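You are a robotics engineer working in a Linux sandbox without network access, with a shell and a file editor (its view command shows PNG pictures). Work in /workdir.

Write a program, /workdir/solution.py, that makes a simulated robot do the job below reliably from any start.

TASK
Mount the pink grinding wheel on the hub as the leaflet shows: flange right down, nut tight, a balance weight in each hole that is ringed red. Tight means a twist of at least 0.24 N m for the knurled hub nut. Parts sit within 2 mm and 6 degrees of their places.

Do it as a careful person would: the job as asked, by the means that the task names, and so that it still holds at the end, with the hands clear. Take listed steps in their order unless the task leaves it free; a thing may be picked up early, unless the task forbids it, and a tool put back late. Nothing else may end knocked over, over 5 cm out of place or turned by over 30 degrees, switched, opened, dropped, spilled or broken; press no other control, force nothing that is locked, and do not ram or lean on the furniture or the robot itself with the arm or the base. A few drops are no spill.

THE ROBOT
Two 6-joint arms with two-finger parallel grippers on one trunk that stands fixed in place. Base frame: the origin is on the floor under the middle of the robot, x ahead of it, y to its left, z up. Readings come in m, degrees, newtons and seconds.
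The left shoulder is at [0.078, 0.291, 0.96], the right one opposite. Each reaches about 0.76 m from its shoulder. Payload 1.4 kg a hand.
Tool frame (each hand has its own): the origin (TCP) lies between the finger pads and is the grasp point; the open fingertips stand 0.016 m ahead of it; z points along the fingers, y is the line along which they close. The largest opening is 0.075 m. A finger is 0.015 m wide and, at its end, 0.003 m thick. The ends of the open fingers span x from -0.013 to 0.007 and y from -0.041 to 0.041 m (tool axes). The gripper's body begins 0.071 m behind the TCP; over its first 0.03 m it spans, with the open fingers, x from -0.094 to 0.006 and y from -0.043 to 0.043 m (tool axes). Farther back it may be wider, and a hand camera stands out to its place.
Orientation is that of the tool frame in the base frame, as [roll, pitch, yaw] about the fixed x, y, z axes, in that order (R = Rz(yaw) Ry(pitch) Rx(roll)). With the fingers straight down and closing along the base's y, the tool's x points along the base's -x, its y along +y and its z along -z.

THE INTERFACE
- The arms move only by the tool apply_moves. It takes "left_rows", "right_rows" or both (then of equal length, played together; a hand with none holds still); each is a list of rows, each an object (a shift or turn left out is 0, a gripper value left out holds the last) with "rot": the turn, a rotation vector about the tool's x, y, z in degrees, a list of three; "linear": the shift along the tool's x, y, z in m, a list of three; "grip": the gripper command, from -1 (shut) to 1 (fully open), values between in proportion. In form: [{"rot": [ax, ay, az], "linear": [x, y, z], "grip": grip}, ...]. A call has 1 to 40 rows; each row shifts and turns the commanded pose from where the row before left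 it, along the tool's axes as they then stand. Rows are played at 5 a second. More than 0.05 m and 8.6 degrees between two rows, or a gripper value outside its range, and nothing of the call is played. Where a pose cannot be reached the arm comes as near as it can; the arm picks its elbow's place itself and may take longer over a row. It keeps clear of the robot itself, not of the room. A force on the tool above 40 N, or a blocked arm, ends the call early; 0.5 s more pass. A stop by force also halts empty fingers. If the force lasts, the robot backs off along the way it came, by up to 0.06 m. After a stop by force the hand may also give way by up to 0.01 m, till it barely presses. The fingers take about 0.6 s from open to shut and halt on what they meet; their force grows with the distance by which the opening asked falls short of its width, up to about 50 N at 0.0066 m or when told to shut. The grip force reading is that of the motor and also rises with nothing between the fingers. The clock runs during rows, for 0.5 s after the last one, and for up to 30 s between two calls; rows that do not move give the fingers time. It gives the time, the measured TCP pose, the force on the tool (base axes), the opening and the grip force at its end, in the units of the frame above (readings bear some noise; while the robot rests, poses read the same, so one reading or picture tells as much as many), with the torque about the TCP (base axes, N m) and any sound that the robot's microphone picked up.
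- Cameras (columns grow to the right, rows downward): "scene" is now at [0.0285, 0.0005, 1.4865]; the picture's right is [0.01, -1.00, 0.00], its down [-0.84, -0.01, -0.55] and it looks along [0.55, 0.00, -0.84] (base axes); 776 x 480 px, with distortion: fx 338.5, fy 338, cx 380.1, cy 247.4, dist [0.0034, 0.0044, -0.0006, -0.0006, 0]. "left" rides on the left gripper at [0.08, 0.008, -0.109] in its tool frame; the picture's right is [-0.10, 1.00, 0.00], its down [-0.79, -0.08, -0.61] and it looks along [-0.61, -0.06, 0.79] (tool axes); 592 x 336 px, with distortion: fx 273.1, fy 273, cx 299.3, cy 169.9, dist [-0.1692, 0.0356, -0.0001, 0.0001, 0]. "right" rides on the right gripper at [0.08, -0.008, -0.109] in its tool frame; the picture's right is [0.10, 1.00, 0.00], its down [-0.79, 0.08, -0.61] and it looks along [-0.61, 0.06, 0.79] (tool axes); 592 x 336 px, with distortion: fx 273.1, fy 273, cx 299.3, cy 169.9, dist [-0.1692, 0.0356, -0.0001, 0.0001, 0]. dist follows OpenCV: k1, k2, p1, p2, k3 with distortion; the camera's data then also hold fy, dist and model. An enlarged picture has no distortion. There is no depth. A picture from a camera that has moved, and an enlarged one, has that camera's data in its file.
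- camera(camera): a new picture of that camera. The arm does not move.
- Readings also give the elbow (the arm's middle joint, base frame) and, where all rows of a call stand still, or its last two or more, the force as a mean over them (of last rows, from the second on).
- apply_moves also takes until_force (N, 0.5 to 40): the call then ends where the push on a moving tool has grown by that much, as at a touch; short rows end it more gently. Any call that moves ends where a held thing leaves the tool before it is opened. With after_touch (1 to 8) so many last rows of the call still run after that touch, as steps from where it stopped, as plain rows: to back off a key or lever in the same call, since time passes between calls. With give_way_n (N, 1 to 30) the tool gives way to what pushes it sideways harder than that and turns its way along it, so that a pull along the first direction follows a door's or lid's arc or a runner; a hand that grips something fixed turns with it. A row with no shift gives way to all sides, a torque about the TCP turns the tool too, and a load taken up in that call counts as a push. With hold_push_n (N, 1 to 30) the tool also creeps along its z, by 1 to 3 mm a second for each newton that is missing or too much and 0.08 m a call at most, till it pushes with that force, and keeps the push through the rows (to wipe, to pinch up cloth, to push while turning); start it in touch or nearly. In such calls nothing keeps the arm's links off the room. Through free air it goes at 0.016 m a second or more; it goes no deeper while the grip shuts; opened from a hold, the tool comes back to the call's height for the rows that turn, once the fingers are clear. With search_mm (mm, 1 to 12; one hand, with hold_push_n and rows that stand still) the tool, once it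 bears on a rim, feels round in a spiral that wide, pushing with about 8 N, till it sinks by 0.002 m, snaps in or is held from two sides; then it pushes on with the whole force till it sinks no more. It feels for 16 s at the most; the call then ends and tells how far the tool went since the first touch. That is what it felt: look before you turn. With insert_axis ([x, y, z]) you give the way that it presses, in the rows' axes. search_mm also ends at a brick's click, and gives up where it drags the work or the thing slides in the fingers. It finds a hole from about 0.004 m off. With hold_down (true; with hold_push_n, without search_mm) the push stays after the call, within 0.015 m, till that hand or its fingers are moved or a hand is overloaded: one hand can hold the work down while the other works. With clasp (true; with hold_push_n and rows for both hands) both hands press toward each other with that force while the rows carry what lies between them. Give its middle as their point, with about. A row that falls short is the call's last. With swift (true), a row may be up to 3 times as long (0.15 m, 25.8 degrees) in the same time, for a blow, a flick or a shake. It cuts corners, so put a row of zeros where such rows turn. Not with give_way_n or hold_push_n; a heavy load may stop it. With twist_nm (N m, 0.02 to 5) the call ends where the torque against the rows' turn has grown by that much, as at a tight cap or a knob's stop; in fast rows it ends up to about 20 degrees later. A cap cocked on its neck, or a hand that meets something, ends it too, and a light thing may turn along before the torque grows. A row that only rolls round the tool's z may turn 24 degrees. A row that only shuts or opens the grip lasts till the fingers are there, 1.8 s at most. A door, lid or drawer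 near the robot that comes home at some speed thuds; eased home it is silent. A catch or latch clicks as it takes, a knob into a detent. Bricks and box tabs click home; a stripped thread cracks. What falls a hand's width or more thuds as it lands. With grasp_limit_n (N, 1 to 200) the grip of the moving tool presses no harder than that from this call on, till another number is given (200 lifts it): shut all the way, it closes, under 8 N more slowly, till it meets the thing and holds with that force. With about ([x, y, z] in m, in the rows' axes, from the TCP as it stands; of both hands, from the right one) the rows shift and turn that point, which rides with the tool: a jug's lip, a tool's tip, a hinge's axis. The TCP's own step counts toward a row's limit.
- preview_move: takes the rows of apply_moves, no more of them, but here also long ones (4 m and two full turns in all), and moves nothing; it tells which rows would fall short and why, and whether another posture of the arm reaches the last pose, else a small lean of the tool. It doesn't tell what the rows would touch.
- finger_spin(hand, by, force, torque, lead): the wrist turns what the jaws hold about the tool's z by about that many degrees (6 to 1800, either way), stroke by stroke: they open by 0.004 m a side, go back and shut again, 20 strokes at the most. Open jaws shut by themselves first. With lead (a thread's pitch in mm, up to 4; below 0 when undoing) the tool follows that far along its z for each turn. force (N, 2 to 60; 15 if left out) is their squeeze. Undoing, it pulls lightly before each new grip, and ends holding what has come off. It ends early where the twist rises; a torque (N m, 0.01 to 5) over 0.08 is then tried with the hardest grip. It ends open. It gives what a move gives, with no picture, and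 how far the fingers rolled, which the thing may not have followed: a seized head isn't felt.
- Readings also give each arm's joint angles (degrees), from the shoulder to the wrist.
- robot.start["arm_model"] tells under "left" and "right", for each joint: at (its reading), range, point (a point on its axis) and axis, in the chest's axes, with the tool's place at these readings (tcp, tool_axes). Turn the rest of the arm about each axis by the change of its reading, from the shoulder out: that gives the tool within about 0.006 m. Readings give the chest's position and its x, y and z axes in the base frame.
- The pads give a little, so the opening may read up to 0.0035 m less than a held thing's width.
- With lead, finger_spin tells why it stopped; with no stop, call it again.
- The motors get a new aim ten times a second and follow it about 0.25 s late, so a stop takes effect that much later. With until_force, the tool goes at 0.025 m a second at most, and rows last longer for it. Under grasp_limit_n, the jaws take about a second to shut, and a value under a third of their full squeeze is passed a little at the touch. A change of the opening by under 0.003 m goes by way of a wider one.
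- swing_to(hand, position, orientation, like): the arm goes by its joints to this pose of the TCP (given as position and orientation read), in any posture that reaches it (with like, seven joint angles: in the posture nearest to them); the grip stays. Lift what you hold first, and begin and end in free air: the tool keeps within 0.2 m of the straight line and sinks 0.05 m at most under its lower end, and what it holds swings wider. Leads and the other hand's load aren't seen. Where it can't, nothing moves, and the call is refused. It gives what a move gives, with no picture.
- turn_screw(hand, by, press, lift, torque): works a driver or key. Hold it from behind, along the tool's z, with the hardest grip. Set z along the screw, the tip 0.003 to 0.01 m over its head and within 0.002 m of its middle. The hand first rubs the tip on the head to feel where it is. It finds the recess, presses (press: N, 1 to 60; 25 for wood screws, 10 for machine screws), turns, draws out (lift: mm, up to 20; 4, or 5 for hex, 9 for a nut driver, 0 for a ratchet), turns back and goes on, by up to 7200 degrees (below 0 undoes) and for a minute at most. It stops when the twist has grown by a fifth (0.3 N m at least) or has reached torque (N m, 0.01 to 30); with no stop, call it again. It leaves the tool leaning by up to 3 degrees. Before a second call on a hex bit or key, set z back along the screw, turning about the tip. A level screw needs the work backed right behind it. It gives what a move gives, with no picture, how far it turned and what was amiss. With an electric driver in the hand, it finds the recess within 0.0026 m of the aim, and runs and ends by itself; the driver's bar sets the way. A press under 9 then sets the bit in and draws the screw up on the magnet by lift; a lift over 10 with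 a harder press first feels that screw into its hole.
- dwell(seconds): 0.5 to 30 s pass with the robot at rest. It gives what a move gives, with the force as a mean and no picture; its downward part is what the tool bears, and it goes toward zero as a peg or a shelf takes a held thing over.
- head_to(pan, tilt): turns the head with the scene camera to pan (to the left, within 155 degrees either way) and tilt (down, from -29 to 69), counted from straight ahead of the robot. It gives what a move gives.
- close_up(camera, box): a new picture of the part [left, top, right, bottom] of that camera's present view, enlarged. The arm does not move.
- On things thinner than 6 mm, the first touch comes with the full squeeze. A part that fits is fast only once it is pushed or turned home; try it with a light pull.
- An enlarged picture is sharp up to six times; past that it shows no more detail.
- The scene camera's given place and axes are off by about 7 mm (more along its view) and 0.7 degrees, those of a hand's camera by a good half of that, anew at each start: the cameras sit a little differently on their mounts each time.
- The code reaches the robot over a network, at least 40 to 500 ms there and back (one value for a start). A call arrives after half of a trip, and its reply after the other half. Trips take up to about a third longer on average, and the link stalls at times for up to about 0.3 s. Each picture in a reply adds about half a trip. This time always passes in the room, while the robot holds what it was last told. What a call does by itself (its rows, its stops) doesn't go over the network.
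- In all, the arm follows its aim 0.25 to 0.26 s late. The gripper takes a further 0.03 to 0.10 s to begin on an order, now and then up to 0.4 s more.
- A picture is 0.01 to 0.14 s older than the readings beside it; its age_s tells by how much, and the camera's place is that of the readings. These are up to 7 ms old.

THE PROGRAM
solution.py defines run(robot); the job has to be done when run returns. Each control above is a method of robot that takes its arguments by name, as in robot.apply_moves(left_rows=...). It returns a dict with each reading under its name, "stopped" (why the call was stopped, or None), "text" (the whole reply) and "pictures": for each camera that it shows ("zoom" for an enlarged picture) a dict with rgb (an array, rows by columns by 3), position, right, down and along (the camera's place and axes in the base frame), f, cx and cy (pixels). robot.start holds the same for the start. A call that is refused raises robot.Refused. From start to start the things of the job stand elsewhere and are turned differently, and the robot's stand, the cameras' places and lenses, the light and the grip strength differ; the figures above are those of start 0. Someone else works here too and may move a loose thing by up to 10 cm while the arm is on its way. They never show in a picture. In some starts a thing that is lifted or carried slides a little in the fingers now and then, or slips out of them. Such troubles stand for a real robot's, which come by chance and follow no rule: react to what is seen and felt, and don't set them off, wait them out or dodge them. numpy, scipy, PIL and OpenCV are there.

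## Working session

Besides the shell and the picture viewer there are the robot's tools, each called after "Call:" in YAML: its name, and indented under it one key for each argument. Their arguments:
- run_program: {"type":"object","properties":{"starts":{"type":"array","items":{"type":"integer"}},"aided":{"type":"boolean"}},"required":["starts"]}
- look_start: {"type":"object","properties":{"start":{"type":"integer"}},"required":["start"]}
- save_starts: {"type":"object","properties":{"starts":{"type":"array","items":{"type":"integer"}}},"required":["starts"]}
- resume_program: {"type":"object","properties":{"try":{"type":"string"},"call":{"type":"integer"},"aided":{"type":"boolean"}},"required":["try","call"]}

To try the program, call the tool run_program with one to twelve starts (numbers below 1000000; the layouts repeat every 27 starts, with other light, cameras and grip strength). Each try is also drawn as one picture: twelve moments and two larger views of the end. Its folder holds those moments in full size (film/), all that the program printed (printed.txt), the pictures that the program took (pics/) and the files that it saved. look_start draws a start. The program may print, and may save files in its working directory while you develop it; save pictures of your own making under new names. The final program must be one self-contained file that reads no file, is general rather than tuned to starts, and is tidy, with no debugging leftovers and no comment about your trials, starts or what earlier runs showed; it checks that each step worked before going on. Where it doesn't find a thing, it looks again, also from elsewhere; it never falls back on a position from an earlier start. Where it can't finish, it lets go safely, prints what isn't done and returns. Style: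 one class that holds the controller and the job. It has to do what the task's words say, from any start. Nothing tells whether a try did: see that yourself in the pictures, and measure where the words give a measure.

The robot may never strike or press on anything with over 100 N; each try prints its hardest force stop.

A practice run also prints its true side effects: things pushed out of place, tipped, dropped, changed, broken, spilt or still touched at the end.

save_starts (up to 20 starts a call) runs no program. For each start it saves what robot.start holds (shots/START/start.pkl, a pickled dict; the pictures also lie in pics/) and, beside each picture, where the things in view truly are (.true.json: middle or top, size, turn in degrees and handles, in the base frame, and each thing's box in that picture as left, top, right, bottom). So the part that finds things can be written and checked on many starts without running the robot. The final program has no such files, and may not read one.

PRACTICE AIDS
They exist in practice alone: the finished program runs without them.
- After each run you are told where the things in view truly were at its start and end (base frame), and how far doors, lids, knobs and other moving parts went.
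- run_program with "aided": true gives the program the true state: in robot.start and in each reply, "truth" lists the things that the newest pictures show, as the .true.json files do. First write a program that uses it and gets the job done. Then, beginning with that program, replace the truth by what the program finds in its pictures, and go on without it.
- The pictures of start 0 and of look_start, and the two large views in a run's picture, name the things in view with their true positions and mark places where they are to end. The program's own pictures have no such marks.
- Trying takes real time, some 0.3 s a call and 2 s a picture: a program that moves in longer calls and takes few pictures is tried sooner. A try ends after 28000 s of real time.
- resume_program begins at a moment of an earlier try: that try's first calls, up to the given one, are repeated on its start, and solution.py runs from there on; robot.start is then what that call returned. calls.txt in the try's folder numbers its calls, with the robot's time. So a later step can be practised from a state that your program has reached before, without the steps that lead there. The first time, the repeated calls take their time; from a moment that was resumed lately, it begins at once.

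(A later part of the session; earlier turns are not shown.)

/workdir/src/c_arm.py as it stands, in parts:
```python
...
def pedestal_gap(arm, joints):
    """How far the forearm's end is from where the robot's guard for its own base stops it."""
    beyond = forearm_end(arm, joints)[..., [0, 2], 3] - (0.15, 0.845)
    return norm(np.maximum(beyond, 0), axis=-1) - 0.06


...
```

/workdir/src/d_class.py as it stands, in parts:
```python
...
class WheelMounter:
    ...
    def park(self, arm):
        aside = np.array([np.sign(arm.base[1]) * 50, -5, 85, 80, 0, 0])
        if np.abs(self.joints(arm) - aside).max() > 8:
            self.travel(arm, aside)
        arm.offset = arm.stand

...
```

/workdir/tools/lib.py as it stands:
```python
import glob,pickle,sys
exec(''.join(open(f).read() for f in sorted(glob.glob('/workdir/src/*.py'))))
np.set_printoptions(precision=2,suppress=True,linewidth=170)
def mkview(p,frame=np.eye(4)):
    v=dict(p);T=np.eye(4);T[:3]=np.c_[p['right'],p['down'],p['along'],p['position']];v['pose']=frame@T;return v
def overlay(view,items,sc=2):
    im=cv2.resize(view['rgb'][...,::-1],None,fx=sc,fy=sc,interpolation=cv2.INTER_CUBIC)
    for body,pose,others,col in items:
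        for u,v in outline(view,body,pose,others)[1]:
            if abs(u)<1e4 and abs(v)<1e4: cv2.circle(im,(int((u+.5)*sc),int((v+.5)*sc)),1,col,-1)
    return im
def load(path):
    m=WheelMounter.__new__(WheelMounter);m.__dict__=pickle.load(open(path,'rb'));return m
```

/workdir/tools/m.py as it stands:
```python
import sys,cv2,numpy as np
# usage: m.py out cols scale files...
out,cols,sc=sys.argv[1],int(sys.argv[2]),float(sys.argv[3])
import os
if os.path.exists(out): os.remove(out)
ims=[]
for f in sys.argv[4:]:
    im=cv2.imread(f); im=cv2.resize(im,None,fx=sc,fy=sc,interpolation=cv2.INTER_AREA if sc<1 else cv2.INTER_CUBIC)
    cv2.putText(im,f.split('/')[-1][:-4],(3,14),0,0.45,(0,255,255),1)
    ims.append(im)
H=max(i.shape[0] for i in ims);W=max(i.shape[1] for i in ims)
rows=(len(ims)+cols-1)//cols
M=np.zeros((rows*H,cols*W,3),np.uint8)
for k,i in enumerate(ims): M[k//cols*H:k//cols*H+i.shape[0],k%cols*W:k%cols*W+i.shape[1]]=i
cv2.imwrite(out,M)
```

```bash
cd /workdir; cat > /tmp/a.py <<'E'
exec(open('/workdir/tools/lib.py').read())
import json
m=load('runs/054_start82/cp0189_flange.pkl');A=m.arms[1]
for l in open('runs/054_start82/plays.jsonl'):
    r=json.loads(l)
    if r['arm']=='right' and 130<r['n']<215:
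        c=np.array(r['cmds']);a=np.array(r['after'])
        print(r['n'],r['who'][:6],len(c),'min',c.min(0).round(0),'max',c.max(0).round(0),'ped %.3f'%pedestal_gap(A,c).min(),'cmd-aft-load',(c[-1]-a-r['load']).round(1),r['held'])
E
python3 /tmp/a.py
```

```text
136 follow 26 min [-46.  -2.  60.  19.   2.   2.] max [23. 61. 83. 76.  7.  6.] ped 0.340 cmd-aft-load [-0.7  0.2 -2.   0.7 -0.3  0. ] None
139 follow 7 min [22. 60. 61. 17.  4.  4.] max [23. 62. 62. 20.  5.  5.] ped 0.338 cmd-aft-load [ 0.1 -0.5  0.3 -0.5  0.2  0.1] None
141 tap 4 min [22. 57. 61. 18.  5.  5.] max [23. 61. 61. 18.  5.  5.] ped 0.340 cmd-aft-load [-0.1 -0.1 -0.4  0.1 -0.1 -0.1] None
143 tap 4 min [22. 57. 62. 18.  5.  5.] max [23. 61. 62. 18.  5.  5.] ped 0.340 cmd-aft-load [-0.2 -0.  -0.2  0.   0.1 -0.2] None
145 tap 7 min [22. 60. 61. 16.  5.  5.] max [24. 60. 61. 18.  5.  5.] ped 0.335 cmd-aft-load [-0.5 -0.1  0.1 -0.  -0.1  0. ] None
147 follow 9 min [22. 62. 49. 19.  5.  5.] max [22. 71. 61. 22.  7.  6.] ped 0.340 cmd-aft-load [-0.3 -0.3  0.  -0.1 -0.  -0. ] None
149 tap 4 min [22. 69. 50. 17.  5.  5.] max [22. 69. 50. 20.  8.  5.] ped 0.347 cmd-aft-load [-0.1 -0.   0.3 -0.  -0.3 -0.1] None
151 tap 7 min [22. 69. 50. 20.  5.  5.] max [22. 73. 50. 24.  8.  5.] ped 0.340 cmd-aft-load [-0.2 -0.6 -0.1 -0.6 -0.1 -0.1] None
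153 tap 7 min [22. 65. 50. 18.  5.  5.] max [22. 70. 50. 21.  5.  5.] ped 0.348 cmd-aft-load [-0.3  0.3 -0.4  0.2 -0.2 -0.1] None
155 tap 4 min [22. 69. 50. 21.  2.  5.] max [22. 69. 50. 23.  6.  5.] ped 0.349 cmd-aft-load [-0.2 -0.2  0.1 -0.7  0.8 -0.1] None
157 tap 4 min [22. 69. 49. 18.  5.  5.] max [22. 69. 49. 22.  8.  5.] ped 0.349 cmd-aft-load [-0.  -0.  -0.2  0.7 -0.8 -0.1] None
159 tap 7 min [22. 69. 49. 21.  2.  5.] max [22. 73. 49. 23.  5.  5.] ped 0.341 cmd-aft-load [-0.3 -1.2  1.  -0.4  0.7 -0.1] None
161 tap 7 min [22. 66. 48. 21.  5.  5.] max [22. 70. 48. 25.  8.  5.] ped 0.350 cmd-aft-load [-0.3 -0.  -0.5  0.  -0.2 -0.1] None
163 tap 7 min [22. 66. 48. 21.  5.  5.] max [22. 70. 48. 25.  8.  5.] ped 0.349 cmd-aft-load [-0.1 -0.   0.5 -1.4 -0.5 -0. ] None
165 tap 4 min [22. 70. 48. 23.  2.  5.] max [22. 70. 48. 25.  5.  5.] ped 0.352 cmd-aft-load [-0.1 -0.2 -0.  -0.7  0.5 -0.2] None
167 tap 4 min [22. 70. 47. 23.  5.  5.] max [22. 70. 47. 23.  8.  5.] ped 0.353 cmd-aft-load [-0.2 -0.2  0.1  0.  -0.6 -0. ] None
169 tap 7 min [22. 70. 47. 23.  3.  5.] max [22. 73. 47. 23.  5.  5.] ped 0.345 cmd-aft-load [-0.1 -0.5  0.   0.1  0.5 -0.1] None
172 follow 13 min [22. 63. 40. 22.  5.  5.] max [22. 70. 47. 31.  5.  5.] ped 0.356 cmd-aft-load [-0.2 -0.7  0.5  0.2  0.  -0.1] flange
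173 follow 19 min [ 22.  24.  41.  -2. -17. -21.] max [ 37.  63. 108.  28.   4.   4.] ped 0.228 cmd-aft-load [ 0.2 -0.1  0.9  0.5  0.6  0.1] flange
174 follow 9 min [ 37.  30. 108. -10. -16. -21.] max [ 37.  36. 111.  -1. -14. -20.] ped 0.187 cmd-aft-load [ 0.4  0.4 -0.4  0.2  0.1  0.1] flange
175 work_i 30 min [ 36.  35. 110. -12. -17. -21.] max [ 38.  39. 112.  -8. -14. -19.] ped 0.176 cmd-aft-load [ 0.3 -0.   0.1 -0.   0.2  0.1] flange
176 work_i 30 min [ 36.  38. 110. -14. -17. -21.] max [ 38.  41. 112. -10. -14. -19.] ped 0.172 cmd-aft-load [ 0.4  0.4  0.4  0.8  0.2 -0. ] flange
177 ease 2 min [ 37.  38. 110. -13. -16. -20.] max [ 37.  38. 111. -13. -16. -20.] ped 0.186 cmd-aft-load [-0.   0.   0.   0.2  0.3  0.1] flange
178 ease 4 min [ 37.  38. 111. -12. -16. -21.] max [ 37.  39. 111. -10. -15. -20.] ped 0.181 cmd-aft-load [ 0.1 -0.  -0.1 -0.1  0.  -0.1] None
180 follow 8 min [ 35.  30. 112.  -9. -17. -22.] max [ 36.  37. 117.  -6. -16. -21.] ped 0.184 cmd-aft-load [ 0.4 -0.2  0.3 -0.1  0.5  0.2] None
181 follow 26 min [-50.  -6.  84.  -7. -17. -22.] max [ 35.  26. 118.  81.   1.   1.] ped 0.198 cmd-aft-load [-1.3 -0.7  0.6 -0.1 -0.4 -0.9] None
```

```bash
cd /workdir; cat > /tmp/a.py <<'E'
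exec(open('/workdir/tools/lib.py').read())
import json
m=load('runs/054_start82/cp0189_flange.pkl');A=m.arms[1]
for l in open('runs/054_start82/plays.jsonl'):
    r=json.loads(l)
    if r['arm']=='right' and r['who']=='follow':
        c=np.array(r['cmds']);a=np.array(r['after']);b=np.array(r['before'])
        print(r['n'],len(c),'to',a.round(0),'dir',np.sign((a-b).round(0)),'lastlead',(c[-2]-a-r['load']).round(1),'bias',np.round(r['bias'],1)[1:4],r['held'])
E
python3 /tmp/a.py
```

```text
2 12 to [-50.  -4.  85.  80.  -0.  -0.] dir [-1. -1. -1. -1.  0.  1.] lastlead [-0.1 -1.3 -1.  -1.2  1.4  1.4] bias [0. 0. 0.] None
34 26 to [ 34.  43.  66.  37. -23. -30.] dir [ 1.  1. -1. -1. -1. -1.] lastlead [ 0.   1.6 -1.4 -1.3 -1.3 -0.8] bias [-0.2 -0.   0. ] None
38 12 to [54. 44. 65. 36. 23. 29.] dir [ 1.  1. -1. -1.  1.  1.] lastlead [ 0.3  1.9 -1.7 -0.5  1.6  1.4] bias [-0.2 -0.1  0.1] None
41 28 to [-51.  -5.  85.  80.  -0.  -1.] dir [-1. -1.  1.  1. -1. -1.] lastlead [ 0.5 -0.8  0.5  1.4 -1.2 -0.1] bias [-0.1 -0.2  0.2] None
43 37 to [ 61.  58.  68. -18.   2.  -1.] dir [ 1.  1. -1. -1.  1.  0.] lastlead [-0.1  2.6 -2.9 -0.8  1.2 -0.7] bias [-0.1 -0.3  0.2] None
46 16 to [ 51.  65.  64. -22.  -7.  -4.] dir [-1.  1. -1. -1. -1. -1.] lastlead [-0.1  1.7 -0.9 -1.8 -1.2 -0.8] bias [ 0.1 -0.5  0.2] None
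47 12 to [ 51.  76.  45. -13.  -7.  -4.] dir [ 0.  1. -1.  1.  1.  0.] lastlead [ 0.5  2.1 -1.8  1.3  1.2  0.2] bias [-0.  -0.4  0.1] None
48 5 to [ 51.  76.  45. -15.  -7.  -4.] dir [ 0.  0.  0. -1. -1.  0.] lastlead [ 0.2 -0.1 -0.5 -0.9 -1.6  0.4] bias [-0.  -0.5  0.1] None
51 16 to [51. 71. 44. -9. -7. -4.] dir [ 0. -1. -1.  1.  0.  0.] lastlead [-0.1 -2.8 -1.9  2.2 -0.3  0.4] bias [-0.  -0.5  0.1] wheel
52 31 to [ 61.  65.  70. -41.  55. -87.] dir [ 1. -1.  1. -1.  1. -1.] lastlead [ 0.4  1.9 -1.8  0.1  1.1 -1.1] bias [-0.2 -0.5  0.3] wheel
53 8 to [ 61.  69.  69. -43.  55. -88.] dir [ 0.  1. -1. -1.  0.  0.] lastlead [ 0.2  2.4 -1.9 -0.7 -1.3 -0.9] bias [-0.3 -0.6  0.7] wheel
60 7 to [ 61.  74.  64. -43.  55. -88.] dir [ 0.  1. -1.  0.  0.  0.] lastlead [ 0.1  2.4 -1.8 -1.2 -0.1  0.2] bias [-0.2 -0.6  0.6] wheel
72 8 to [ 61.  82.  58. -45.  55. -88.] dir [ 0.  1. -1. -1.  0.  0.] lastlead [-0.   2.3 -1.9 -0.9  1.4  0.3] bias [-0.2 -0.7  0.5] wheel
124 9 to [ 64.  81.  66. -57.  58. -91.] dir [ 1. -1.  1. -1.  1.  0.] lastlead [ 0.5 -2.6  0.8 -1.4  1.6  0.1] bias [0. 0. 0.] None
126 41 to [-49.  -5.  85.  80.   1.   1.] dir [-1. -1.  1.  1. -1.  1.] lastlead [-1.1 -1.1  0.7  1.4 -1.8  0.1] bias [-0.  -0.1 -0. ] None
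136 26 to [24. 59. 63. 20.  6.  6.] dir [ 1.  1. -1. -1.  1.  1.] lastlead [-0.2  2.4 -3.  -0.6  1.3  0.8] bias [-0.1 -0.1  0. ] None
139 7 to [22. 61. 62. 18.  5.  5.] dir [-1.  1. -1. -1. -1. -1.] lastlead [-0.3  1.8 -0.9 -1.7 -1.3 -0.7] bias [ 0.  -0.4  0.2] None
147 9 to [22. 69. 51. 20.  5.  5.] dir [ 0.  1. -1.  1.  0.  0.] lastlead [-0.6  2.  -1.1  1.2  1.4  0.7] bias [-0.1 -0.3  0.1] None
172 13 to [22. 67. 42. 32.  5.  5.] dir [ 0. -1. -1.  1.  0.  0.] lastlead [-0.2 -2.9 -0.6  1.5  0.  -0.1] bias [-0.1 -0.2  0. ] flange
173 19 to [ 37.  30. 108.   3. -16. -21.] dir [ 1. -1.  1. -1. -1. -1.] lastlead [ 0.5  1.5 -0.1 -0.8 -0.8 -0.7] bias [-0.3 -0.1  0.1] flange
174 9 to [ 37.  36. 112.  -6. -15. -21.] dir [ 0.  1.  1. -1.  1.  0.] lastlead [ 0.8  2.2  0.5 -1.   1.4  0.1] bias [-0.2  0.3  0.2] flange
180 8 to [ 35.  32. 116.  -7. -17. -22.] dir [-1. -1.  1.  1. -1. -1.] lastlead [-0.  -1.9  1.1  1.1 -0.8 -0.6] bias [0. 0. 0.] None
181 26 to [-49.  -4.  84.  80.   1.   1.] dir [-1. -1. -1.  1.  1.  1.] lastlead [-1.6 -1.6 -0.3  1.1  0.8 -0.2] bias [-0.1  0.1 -0. ] None
485 25 to [ 38.  24. 134. -27.  11.   7.] dir [ 1.  1.  1. -1.  1.  1.] lastlead [ 0.8  0.9  0.6 -2.2  1.4  1.2] bias [-0.2  0.2 -0. ] None
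487 24 to [-49.  -5.  86.  79.   1.   1.] dir [-1. -1. -1.  1. -1. -1.] lastlead [-1.4 -1.5 -0.8  1.7 -1.6 -1.4] bias [-0.4  0.4 -0.3] None
556 23 to [31. 64. 52. 78. -9. 27.] dir [ 1.  1. -1. -1. -1.  1.] lastlead [ 0.2  0.3  1.1 -2.1 -1.3  1.3] bias [-0.4  0.3 -0.2] None
559 7 to [30. 63. 56. 73. -9. 28.] dir [-1. -1.  1. -1.  0.  0.] lastlead [-0.4 -3.4  2.6 -2.4 -0.1  1.1] bias [-0.6  0.5 -0.3] None
567 6 to [30. 64. 53. 75. -9. 28.] dir [0. 0. 0. 0. 0. 0.] lastlead [ 0.9 -0.8  3.3 -0.4  0.  -0.1] bias [-0.8  0.8 -0.4] None
569 6 to [30. 64. 54. 75. -9. 28.] dir [0. 0. 0. 0. 0. 0.] lastlead [ 1.  -0.8  3.1 -0.5  0.1  0. ] bias [-0.8  0.9 -0.4] None
573 6 to [30. 64. 54. 75. -9. 28.] dir [0. 0. 1. 0. 0. 0.] lastlead [ 0.2 -0.8  3.5 -0.7  0.1  0. ] bias [-0.8  1.1 -0.4] None
575 6 to [30. 64. 54. 75. -8. 28.] dir [0. 0. 0. 0. 0. 0.] lastlead [-0.4 -0.8  3.5 -2.5 -0.3  0. ] bias [-0.8  1.2 -0.4] None
577 5 to [30. 64. 55. 75. -9. 28.] dir [ 0.  0.  1. -1.  0.  0.] lastlead [-0.1 -0.8  2.8 -2.   0.  -0.1] bias [-0.8  1.3 -0.4] None
581 9 to [30. 63. 64. 66. -9. 28.] dir [ 0.  0.  1. -1.  0.  1.] lastlead [ 0.8 -3.3  2.7 -2.8 -1.5  1.1] bias [-0.8  1.3 -0.4] None
588 10 to [30. 58. 59. 75. -9. 28.] dir [ 0. -1. -1.  1.  0.  0.] lastlead [-0.  -3.4  1.9 -0.3 -0.2  0.1] bias [-0.8  1.3 -0.5] second weight
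589 35 to [ 54.  42.  89.  49.  14. -93.] dir [ 1. -1.  1. -1.  1. -1.] lastlead [ 1.1  0.9 -0.2 -1.6  1.  -0.1] bias [-0.9  1.6 -0.8] second weight
590 9 to [ 54.  47.  91.  42.  14. -92.] dir [ 0.  1.  1. -1.  0.  0.] lastlead [ 1.1  1.3  1.7 -1.9 -0.4  1.4] bias [-0.9  1.3 -0.5] second weight
597 9 to [ 55.  47.  88.  46.  16. -91.] dir [ 1. -1. -1.  1.  0.  1.] lastlead [ 1.3 -2.7  0.3  0.6 -0.1  1.6] bias [0. 0. 0.] None
598 32 to [-49.  -4.  84.  80.   1.   1.] dir [-1. -1. -1.  1. -1.  1.] lastlead [-2.  -0.   0.2  0.8 -1.9 -0. ] bias [-0.2  0.3 -0.2] None
606 31 to [ 64.  55.  81.  52.  38. -80.] dir [ 1.  1. -1. -1.  1. -1.] lastlead [ 0.7  0.8  0.8 -2.   1.5 -0.4] bias [-0.5  0.4 -0.3] None
609 7 to [ 64.  56.  84.  47.  38. -80.] dir [ 0.  1.  1. -1.  0.  0.] lastlead [ 1.2  1.3  1.9 -1.8  1.2  1.7] bias [-0.6  0.6 -0.4] None
615 8 to [ 60.  58.  88.  39.  39. -84.] dir [-1.  1.  1. -1.  1. -1.] lastlead [-0.1  1.6  1.1 -1.2  1.   0. ] bias [-0.6  0.8 -0.4] None
619 5 to [ 61.  58.  88.  39.  39. -84.] dir [1. 0. 0. 0. 0. 0.] lastlead [ 1.3 -0.6  0.7 -0.4 -0.3  0.3] bias [-0.6  0.7 -0.3] None
627 6 to [ 61.  58.  88.  39.  39. -84.] dir [1. 0. 0. 0. 0. 0.] lastlead [ 1.2 -0.6  0.8 -0.3 -0.2  0.4] bias [-0.6  0.7 -0.3] None
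632 10 to [ 61.  51.  88.  46.  39. -84.] dir [ 0. -1.  0.  1.  0.  0.] lastlead [ 0.1 -2.6  0.2  1.4 -0.1  0.5] bias [-0.6  0.7 -0.3] second weight
633 37 to [ 37.  65.  33.  31. -13. -12.] dir [-1.  1. -1. -1. -1.  1.] lastlead [-0.4 -1.4  5.3 -3.8 -0.8  1. ] bias [-0.6  0.8 -0.2] second weight
634 10 to [ 38.  64.  42.  24. -12. -11.] dir [ 1. -1.  1. -1.  0.  0.] lastlead [ 0.7 -4.4  4.4 -3.3  1.7 -0.5] bias [-1.   1.1 -0.6] second weight
639 8 to [ 37.  63.  49.  18. -12. -11.] dir [-1. -1.  1. -1.  0.  0.] lastlead [-0.6 -3.9  2.7 -2.5  0.3  0.3] bias [-1.3  1.5 -0.9] second weight
642 8 to [ 37.  61.  53.  14. -13. -12.] dir [ 0. -1.  1. -1.  0.  0.] lastlead [ 0.3 -3.9  3.5 -2.9  0.4  0.4] bias [-1.4  1.6 -0.9] second weight
645 8 to [ 37.  60.  56.  11. -12. -11.] dir [ 0. -1.  1. -1.  0.  1.] lastlead [-0.  -4.   3.8 -3.2  0.1  1.3] bias [-1.5  1.9 -1. ] second weight
648 7 to [ 37.  59.  58.   9. -12. -11.] dir [ 0. -1.  1. -1.  0.  0.] lastlead [ 0.2 -3.9  3.4 -2.9  0.2  0.4] bias [-1.6  2.  -1.2] second weight
660 8 to [ 37.  61.  53.  15. -12. -11.] dir [ 0.  1. -1.  1.  1.  0.] lastlead [ 0.   0.8  1.3 -0.   1.3 -0.7] bias [-1.6  2.  -1.2] second weight
663 7 to [ 37.  62.  50.  17. -12. -11.] dir [ 0.  1. -1.  1. -1.  0.] lastlead [ 0.2  1.1  1.7 -0.2 -1.3 -0.7] bias [-1.6  2.  -1.3] second weight
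691 13 to [ 36.  58.  52.  17. -13. -13.] dir [-1. -1.  1. -1. -1. -1.] lastlead [-0.5 -4.3  4.7 -3.6 -0.9 -0.6] bias [0. 0. 0.] None
692 30 to [-49.  -5.  84.  81.   1.   1.] dir [-1. -1.  1.  1.  1.  1.] lastlead [-2.1 -1.3  1.9  0.7  0.5 -0.4] bias [-0.2  0.3 -0.3] None
```

```bash
cd /workdir; awk -F'[][ ]' '$2>=664 && $2<=724' runs/054_start82/log.txt | grep -v "fit " | cut -c1-170
```

```text
[665 t1146.1]   SIGHT from seat [ 2.7  1.2 16.7] axis [-1.2 -1.9] yaw -127.7
[666 t1149.5]     tap [ 0.    0.5   0.    0.29 -0.2   0.  ] got [ 0.09  0.37 -0.79  0.27 -0.41 -0.05]
[668 t1149.5]   SIGHT from seat [ 2.8  3.  16.9] axis [-1.1 -2. ] yaw -127.5
[669 t1153.0]     tap [0.   0.39 0.   0.71 0.2  0.  ] got [ 0.05  0.56 -0.43  1.21  0.3  -0.03]
[671 t1153.0]   SIGHT from seat [-0.9 -1.3 10.4] axis [-0.2 -1.1] yaw -127.6
[672 t1156.4]     tap [ 0.    0.21  0.   -0.73 -0.14  0.  ] got [ 0.05 -0.15  0.23 -1.13 -0.15  0.11]
[674 t1156.4]   SIGHT from seat [ 1.1  1.1 13.3] axis [-0.9 -1.7] yaw -127.6
[674 t1156.4]   settle 38 calls, left [-0.5 -0.6 -2.8 -1.7  0.9  0.1]
[675 t1161.3]     dip 0.012 got [-0.13  1.06 -0.55  0.67 -0.14 -0.09] lead [ 0.09  2.35  0.31  0.46  0.29 -0.02]
[677 t1161.3]   SIGHT from seat [1.1 1.8 5.5] axis [-0.2 -1.3] yaw -127.6
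[678 t1169.3]     work_in (2.5,) got [-0.2   1.31 -1.91  1.39 -0.3   0.03] lead [ 0.2  -0.13  2.66  1.    0.61 -0.03]
[680 t1169.3]   SIGHT from seat [ 0.9  1.5 -0.5] axis [ 0.7 -0.9] yaw -127.6
[682 t1179.0]     work_in () got [ 0.01  1.24  0.63 -4.64 -0.07 -0.38] lead [ 0.17 -1.68  3.18  2.37  0.74 -0.42]
[684 t1179.0]   SIGHT from seat [13.7  9.2  7.3] axis [-2.5 -2.8] yaw -127.4
[685 t1187.1]     work_in () got [-0.07  0.63 -0.35  0.77  1.09 -0.49] lead [ 0.39 -1.87  2.59  1.96 -0.33  0.17]
[687 t1187.1]   SIGHT from seat [14.   3.1 -0.1] axis [-2.1 -1.4] yaw -128.1
[687 t1187.1] RELEASE ['right']
[690 t1192.7]   grip (0.02,) 0.0193 0.0
[691 t1196.1]     follow r 1 [ 36.  58.  52.  17. -13. -13.] err [-0.33  2.13 -3.87  2.13 -0.46 -0.16] bias [ 0.1 -0.2  0.3 -0.3  0.1  0. ] lag [0.7 2.  1.1 1.7 1.2 0.7]
[691 t1196.1] SURVEY []
[692 t1202.9]     follow r 1 [-49.  -5.  84.  81.   1.   1.] err [ 1.44 -0.03 -0.54  0.78  0.8   1.17] bias [-0.1 -0.2  0.4 -0.5 -0.1 -0.2] lag [0.9 2.  1.2 1.5 1.  0.5]
[696 t1204.2] INSPECT flange q 0.82 aside 0.3 height 0.5 tilt 0.5 yaw -0.8
[697 t1204.2] INSPECT second weight q 0.32 aside 4.5 height -2.9 tilt 0.4 yaw 0.0
[706 t1210.5] INSPECT flange q 0.73 aside -2.4 height -4.2 tilt 0.4 yaw -0.7
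[707 t1210.5] INSPECT second weight q 0.33 aside 1.9 height 2.9 tilt 0.5 yaw -0.0
[716 t1217.1] INSPECT flange q 0.67 aside 1.3 height 7.2 tilt 0.7 yaw -1.0
[717 t1217.1] INSPECT second weight q 0.25 aside 2.4 height 2.7 tilt 0.5 yaw -0.0
[722 t1217.1] PROBLEM the second weight is nowhere to be seen
[722 t1217.1] SURVEY []
```

```bash
cd /workdir; for d in runs/054_start*; do echo == $d; grep -v "fit \|tap\|follow\|settle" $d/log.txt | awk '/PLAN (first|second)/{p=1} p' | grep -B7 RELEASE | grep "SIGHT\|work_in\|dip\|RELEASE" | sed -e 's/.*SIGHT from seat//' -e 's/axis.*//' -e 's/.*work_in \(([^)]*)\).*/W\1/' -e 's/.*dip.*/d/' -e 's/.*RELEASE.*/R\n/' | tr -s ' ' | tr '\n' ' ' ; echo; done | cut -c1-330
```

```text
== runs/054_start66
 [ 0.6 -0.1 33.4]   [ 2.9 -0.9 12.8]   [ 2.5 -0.8 12.7]   [ 0.8 -1. 9.7]   [ 0.5 -0.3 9.7]  d  [-0.1 -0.5 2. ]  R   [ 1.1 2.8 12.7]   [-0.4 -0.2 11. ]   [ 0.5 0.4 11.7]  d  [-0. 0.3 6.1]  W(2.5,)  [ 0.4 1.1 -0.4]  R  
== runs/054_start67
 [ 1.9 -1.3 12.5]   [ 1.8 -1.2 12.5]   [ 1.5 -1.1 12.6]  d  [-0.3 -0.1 5.2]  W(2.5,)  [-0.1 -0.3 -0.8]  R   [ 1.3 4.5 27.5]   [ 2.8 1.3 12.8]   [0.6 0.2 7.3]   [ 1.3 -0.1 10.4]   [ 1.6 -0.1 10.9]  d  [-0.2 -0.6 0.7]  R  
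== runs/054_start68
 [13.2 -7.3 28.5]   [ 5.3 -3. 18.5]   [ 4. -2.2 14.5]   [ 1.7 -1.1 9.3]   [ 1.5 -1. 11.5]  d  [-0. -0.6 -0.2]  R   [ 4.4 -1.9 26.5]   [ 0.4 -2.9 7.1]   [0.3 0.3 8.4]   [0.7 0. 9. ]   [ 0.9 0.1 10.6]  d  [-0.6 1. -0.4]  R  
== runs/054_start69

== runs/054_start70
 [ 3.1 -1.2 11.1]   [ 1.9 -0.7 11. ]   [ 0.3 -0. 10.9]   [ 3.5 -1.4 11.1]   [ 1.1 -0.4 11. ]  d  [-0.1 -0.4 1.9]  R   [-0.5 1.6 8.9]   [ 1.3 0.3 10.3]   [ 0.8 0.6 10.4]  d  [0.1 0.4 5.8]  W(2.5,)  [ 0.4 1.1 -0.4]  R  
== runs/054_start71
 [-0.6 -0.8 28.5]   [-0.6 -0.5 9.6]   [ 3.7 -2.2 9.8]   [ 1.2 -0.6 9.9]  d  [ 0.2 0.2 -0.7]  R   [ 3.6 -0.2 32.9]   [ 2.6 -0. 15. ]   [0.8 0.2 9.9]  d  [-0.3 -0.1 5.5]  W(2.5,)  [-0.1 -0.7 -0.7]  R  
== runs/054_start72
 [-0. -0.2 5.2]  W(2.5,)  [-0.2 -0.3 4.9]  W(4,)  [-0.2 -0.3 4.4]  W()  [ 0.1 -0.5 2.6]  R   [ 2. 1.6 12.7]   [ 3.6 -1.1 12.2]   [ 1.4 1. 12.5]  d  [0.8 0.5 5.8]  W(2.5,)  [ 0.5 1.2 -0.5]  R  
== runs/054_start73
 [ 2. 0.3 11.9]   [ 2. 0.1 12. ]   [ 1.9 -0.4 12.2]  d  [-0.2 -0.2 5.3]  W(2.5,)  [-0. -0.6 -0.4]  R   [ 0.7 1.2 11.3]   [ 0.4 0. 11.3]   [ 1.5 -0.9 11.2]  d  [-0.3 -0.3 5.3]  W(2.5,)  [ 0.5 -0.1 -0.8]  R  
== runs/054_start74
 [ 0.5 -0.6 8.8]   [0.5 0.5 9.9]   [ 1. 0.3 10. ]  d  [0.2 0.8 5.4]  W(2.5,)  [ 0.4 0.8 -0.3]  R   [ 1.6 -0.1 13.1]   [ 1.8 -0.1 9.2]   [ 2.1 -0.1 9.5]   [ 1.8 -0.2 9.8]   [ 1.5 -0.6 11.2]  d  [-0.2 -0.5 0.9]  R  
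== runs/054_start75
 [ 2.2 -0.1 33.3]   [ 1. 0.7 11.3]  d  [0.3 1. 3.6]  W()  [ 0.6 1.4 -0.5]  R   [ 2.1 -0.9 10.7]   [ 2.1 -1. 10.7]   [ 0.8 -0.7 10.6]  d  [-0.3 -0.5 5.5]  W(2.5,)  [-0.2 -0.8 -0.7]  R  
== runs/054_start76
 [ 1.4 -0.5 13. ]   [ 3.6 -0.8 12.8]   [-0.6 -0.2 10.9]   [ 4.2 -0.9 11.2]   [ 1.7 -0.5 11.2]  d  [-0.3 -0.8 1. ]  R   [ 1. -0.1 25.4]   [ 3.1 -1. 12. ]   [ 1.6 -0.4 12. ]  d  [-0.2 0.1 5.6]  W(2.5,)  [ 0.7 -0.1 -0.8]  R  
== runs/054_start82
 [-0.3 0.4 8.2]   [ 3. -0.2 10. ]   [ 1.2 0.3 12.5]  d  [-0.4 0. 5.8]  W(2.5,)  [-0. -0.8 -0.3]  R  W() W() W() R   [1.1 1.8 5.5]  W(2.5,)  [ 0.9 1.5 -0.5]  W()  [13.7 9.2 7.3]  W()  [14. 3.1 -0.1]  R  
```

```bash
cd /workdir; cat tools/ed.py
grep -h PROBLEM runs/0{36,38,42,48,50,54}_start*/log.txt 2>/dev/null | sed 's/.*PROBLEM//' | sort | uniq -c | sort -rn; ls runs | cut -c1-3 | uniq -c | tr '\n' ' '; for d in runs/05[04]_start*; do echo $d $(grep -h PROBLEM $d/log.txt | sed 's/.*PROBLEM//' | uniq | head -3| tr '\n' ';'); done
```

```text
def sub(f,a,b,n=1):
    f='/workdir/src/'+f if '/' not in f else f
    s=open(f).read();assert s.count(a)>=1,(f,a);open(f,'w').write(s.replace(a,b) if n==0 else s.replace(a,b,n))
def between(f,a,b,new):
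    f='/workdir/src/'+f if '/' not in f else f
    s=open(f).read();i=s.index(a);j=s.index(b,i) if b else len(s);open(f,'w').write(s[:i]+new+s[j:])
     16  the flange is not where it was
      7  there is no safe way to grip the wheel
      7  the second weight is nowhere to be seen
      7  the right hand does not get into place
      7  the right camera does not find the hub
      5  the wheel slipped out of the fingers
      4  the second weight is not where it was
      4  the right arm was stopped in row 8 (right hand): the force on the tool passed its limit at 40 N (the readings are from after the stop); the commanded pose is now the measured one
      4  the fingers missed the flange
      3  the wheel does not go on
      3  the right arm was stopped in row 9 (right hand): the force on the tool passed its limit at 40 N (the readings are from after the stop); the commanded pose is now the measured one
      3  the right arm was stopped in row 12 (right hand): the force on the tool passed its limit at 40 N (the readings are from after the stop); the commanded pose is now the measured one
      3  the nut is not where it was
      3  the left arm was out of reach
      3  row 10 steps farther than a row can; nothing moved
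      2  the right arm was stopped in row 6 (right hand): the force on the tool passed its limit at 40 N (the readings are from after the stop); the commanded pose is now the measured one
      2  the right arm was stopped in row 17 (right hand): the arm was blocked; the commanded pose is now the measured one
      2  the right arm was stopped in row 15 (right hand): the force on the tool passed its limit at 40 N (the readings are from after the stop); the commanded pose is now the measured one
      2  the right arm was stopped in row 10 (right hand): the force on the tool passed its limit at 40 N (the readings are from after the stop); the commanded pose is now the measured one
      2  the right arm was out of reach
      2  the left arm was stopped in row 16 (left hand): the arm was blocked; the commanded pose is now the measured one
      2  the first weight does not go on
      1  the wheel does not show in the fingers
      1  the right arm was stopped in row 30 (right hand): the arm was blocked (hand on something outside); the commanded pose is now the measured one
      1  the right arm was stopped in row 23 (right hand): the force on the tool passed its limit at 43 N (the readings are from after the stop); the commanded pose is now the measured one
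      1  the right arm was stopped in row 20 (right hand): the force on the tool passed its limit at 40 N (the readings are from after the stop); the commanded pose is now the measured one
      1  the right arm was stopped in row 20 (right hand): the arm was blocked; the commanded pose is now the measured one
      1  the right arm was stopped in row 17 (right hand): the force on the tool passed its limit at 40 N (the readings are from after the stop); the commanded pose is now the measured one
      1  the right arm was stopped in row 16 (right hand): the arm was blocked; the commanded pose is now the measured one
      1  the right arm was stopped in row 15 (right hand): the arm was blocked; the commanded pose is now the measured one
      1  the right arm was stopped in row 13 (right hand): the arm was blocked; the commanded pose is now the measured one
      1  the right arm was stopped in row 11 (right hand): the force on the tool passed its limit at 40 N (the readings are from after the stop); the commanded pose is now the measured one
      1  the nut slipped out of the fingers
      1  the left camera does not find the hub
      1  the left arm was stopped in row 9 (left hand): the force on the tool passed its limit at 44 N (the readings are from after the stop); the commanded pose is now the measured one
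      1  the left arm was stopped in row 9 (left hand): the arm was blocked (forearm on something outside); the commanded pose is now the measured one
      1  the left arm was stopped in row 15 (left hand): the arm was blocked; the commanded pose is now the measured one
      1  the left arm was stopped in row 13 (left hand): the arm was blocked (forearm on something outside); the commanded pose is now the measured one
      1  the left arm was stopped in row 11 (left hand): the force on the tool passed its limit at 43 N (the readings are from after the stop); the commanded pose is now the measured one
      1  the left arm was stopped in row 10 (left hand): the arm was blocked (forearm on something outside); the commanded pose is now the measured one
      1  the flange slipped out of the fingers
      1  the first weight is not where it was
      1  row 28 steps farther than a row can; nothing moved
      1  row 25 steps farther than a row can; nothing moved
      1 020       2 021       1 022       2 023       2 024       1 025       1 026       1 027       1 028       1 029       1 030       1 031       1 032       2 033       1 034       2 035       8 036       1 037      12 038       8 039       1 040       3 041      12 042       2 043       1 044       1 045       1 046       1 047       1 048       1 049      12 050       8 051       6 052       4 053      12 054 runs/050_start54
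runs/050_start55 the right arm was stopped in row 17 (right hand): the arm was blocked; the commanded pose is now the measured one; the right arm was stopped in row 13 (right hand): the arm was blocked; the commanded pose is now the measured one; the right arm was out of reach;
runs/050_start56
runs/050_start57
runs/050_start58 the right arm was out of reach;
runs/050_start59
runs/050_start60 the flange is not where it was;
runs/050_start61 the flange is not where it was;
runs/050_start62 the flange is not where it was;
runs/050_start63 the wheel slipped out of the fingers; the right arm was stopped in row 20 (right hand): the arm was blocked; the commanded pose is now the measured one;
runs/050_start64
runs/050_start65 the nut is not where it was;
runs/054_start66 the nut slipped out of the fingers;
runs/054_start67
runs/054_start68 the flange is not where it was;
runs/054_start69 the wheel slipped out of the fingers; there is no safe way to grip the wheel;
runs/054_start70
runs/054_start71
runs/054_start72
runs/054_start73 the wheel does not show in the fingers;
runs/054_start74 the flange is not where it was;
runs/054_start75
runs/054_start76 the flange is not where it was;
runs/054_start82 the first weight is not where it was; the second weight is nowhere to be seen;
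```

```bash
cd /workdir; ls runs/054_start69/pics | sed -n 18,34p; ls runs/053_start57/pics | tail -12; python3 tools/m.py /tmp/m.png 2 0.7 runs/054_start69/fit0051_wheel.jpg runs/054_start69/fit0052_wheel.jpg $(ls runs/054_start69/pics/*zoom*.png | tail -8 | head -1) $(ls runs/054_start69/film/* | tail -1)
```

```text
010_zoom.png
011_zoom.json
011_zoom.png
012_zoom.json
012_zoom.png
013_zoom.json
013_zoom.png
014_zoom.json
014_zoom.png
018_zoom.json
018_zoom.png
019_zoom.json
019_zoom.png
020_zoom.json
020_zoom.png
022_zoom.json
022_zoom.png
148_zoom.json
148_zoom.png
149_zoom.json
149_zoom.png
150_zoom.json
150_zoom.png
151_zoom.json
151_zoom.png
152_zoom.json
152_zoom.png
153_zoom.json
153_zoom.png
```

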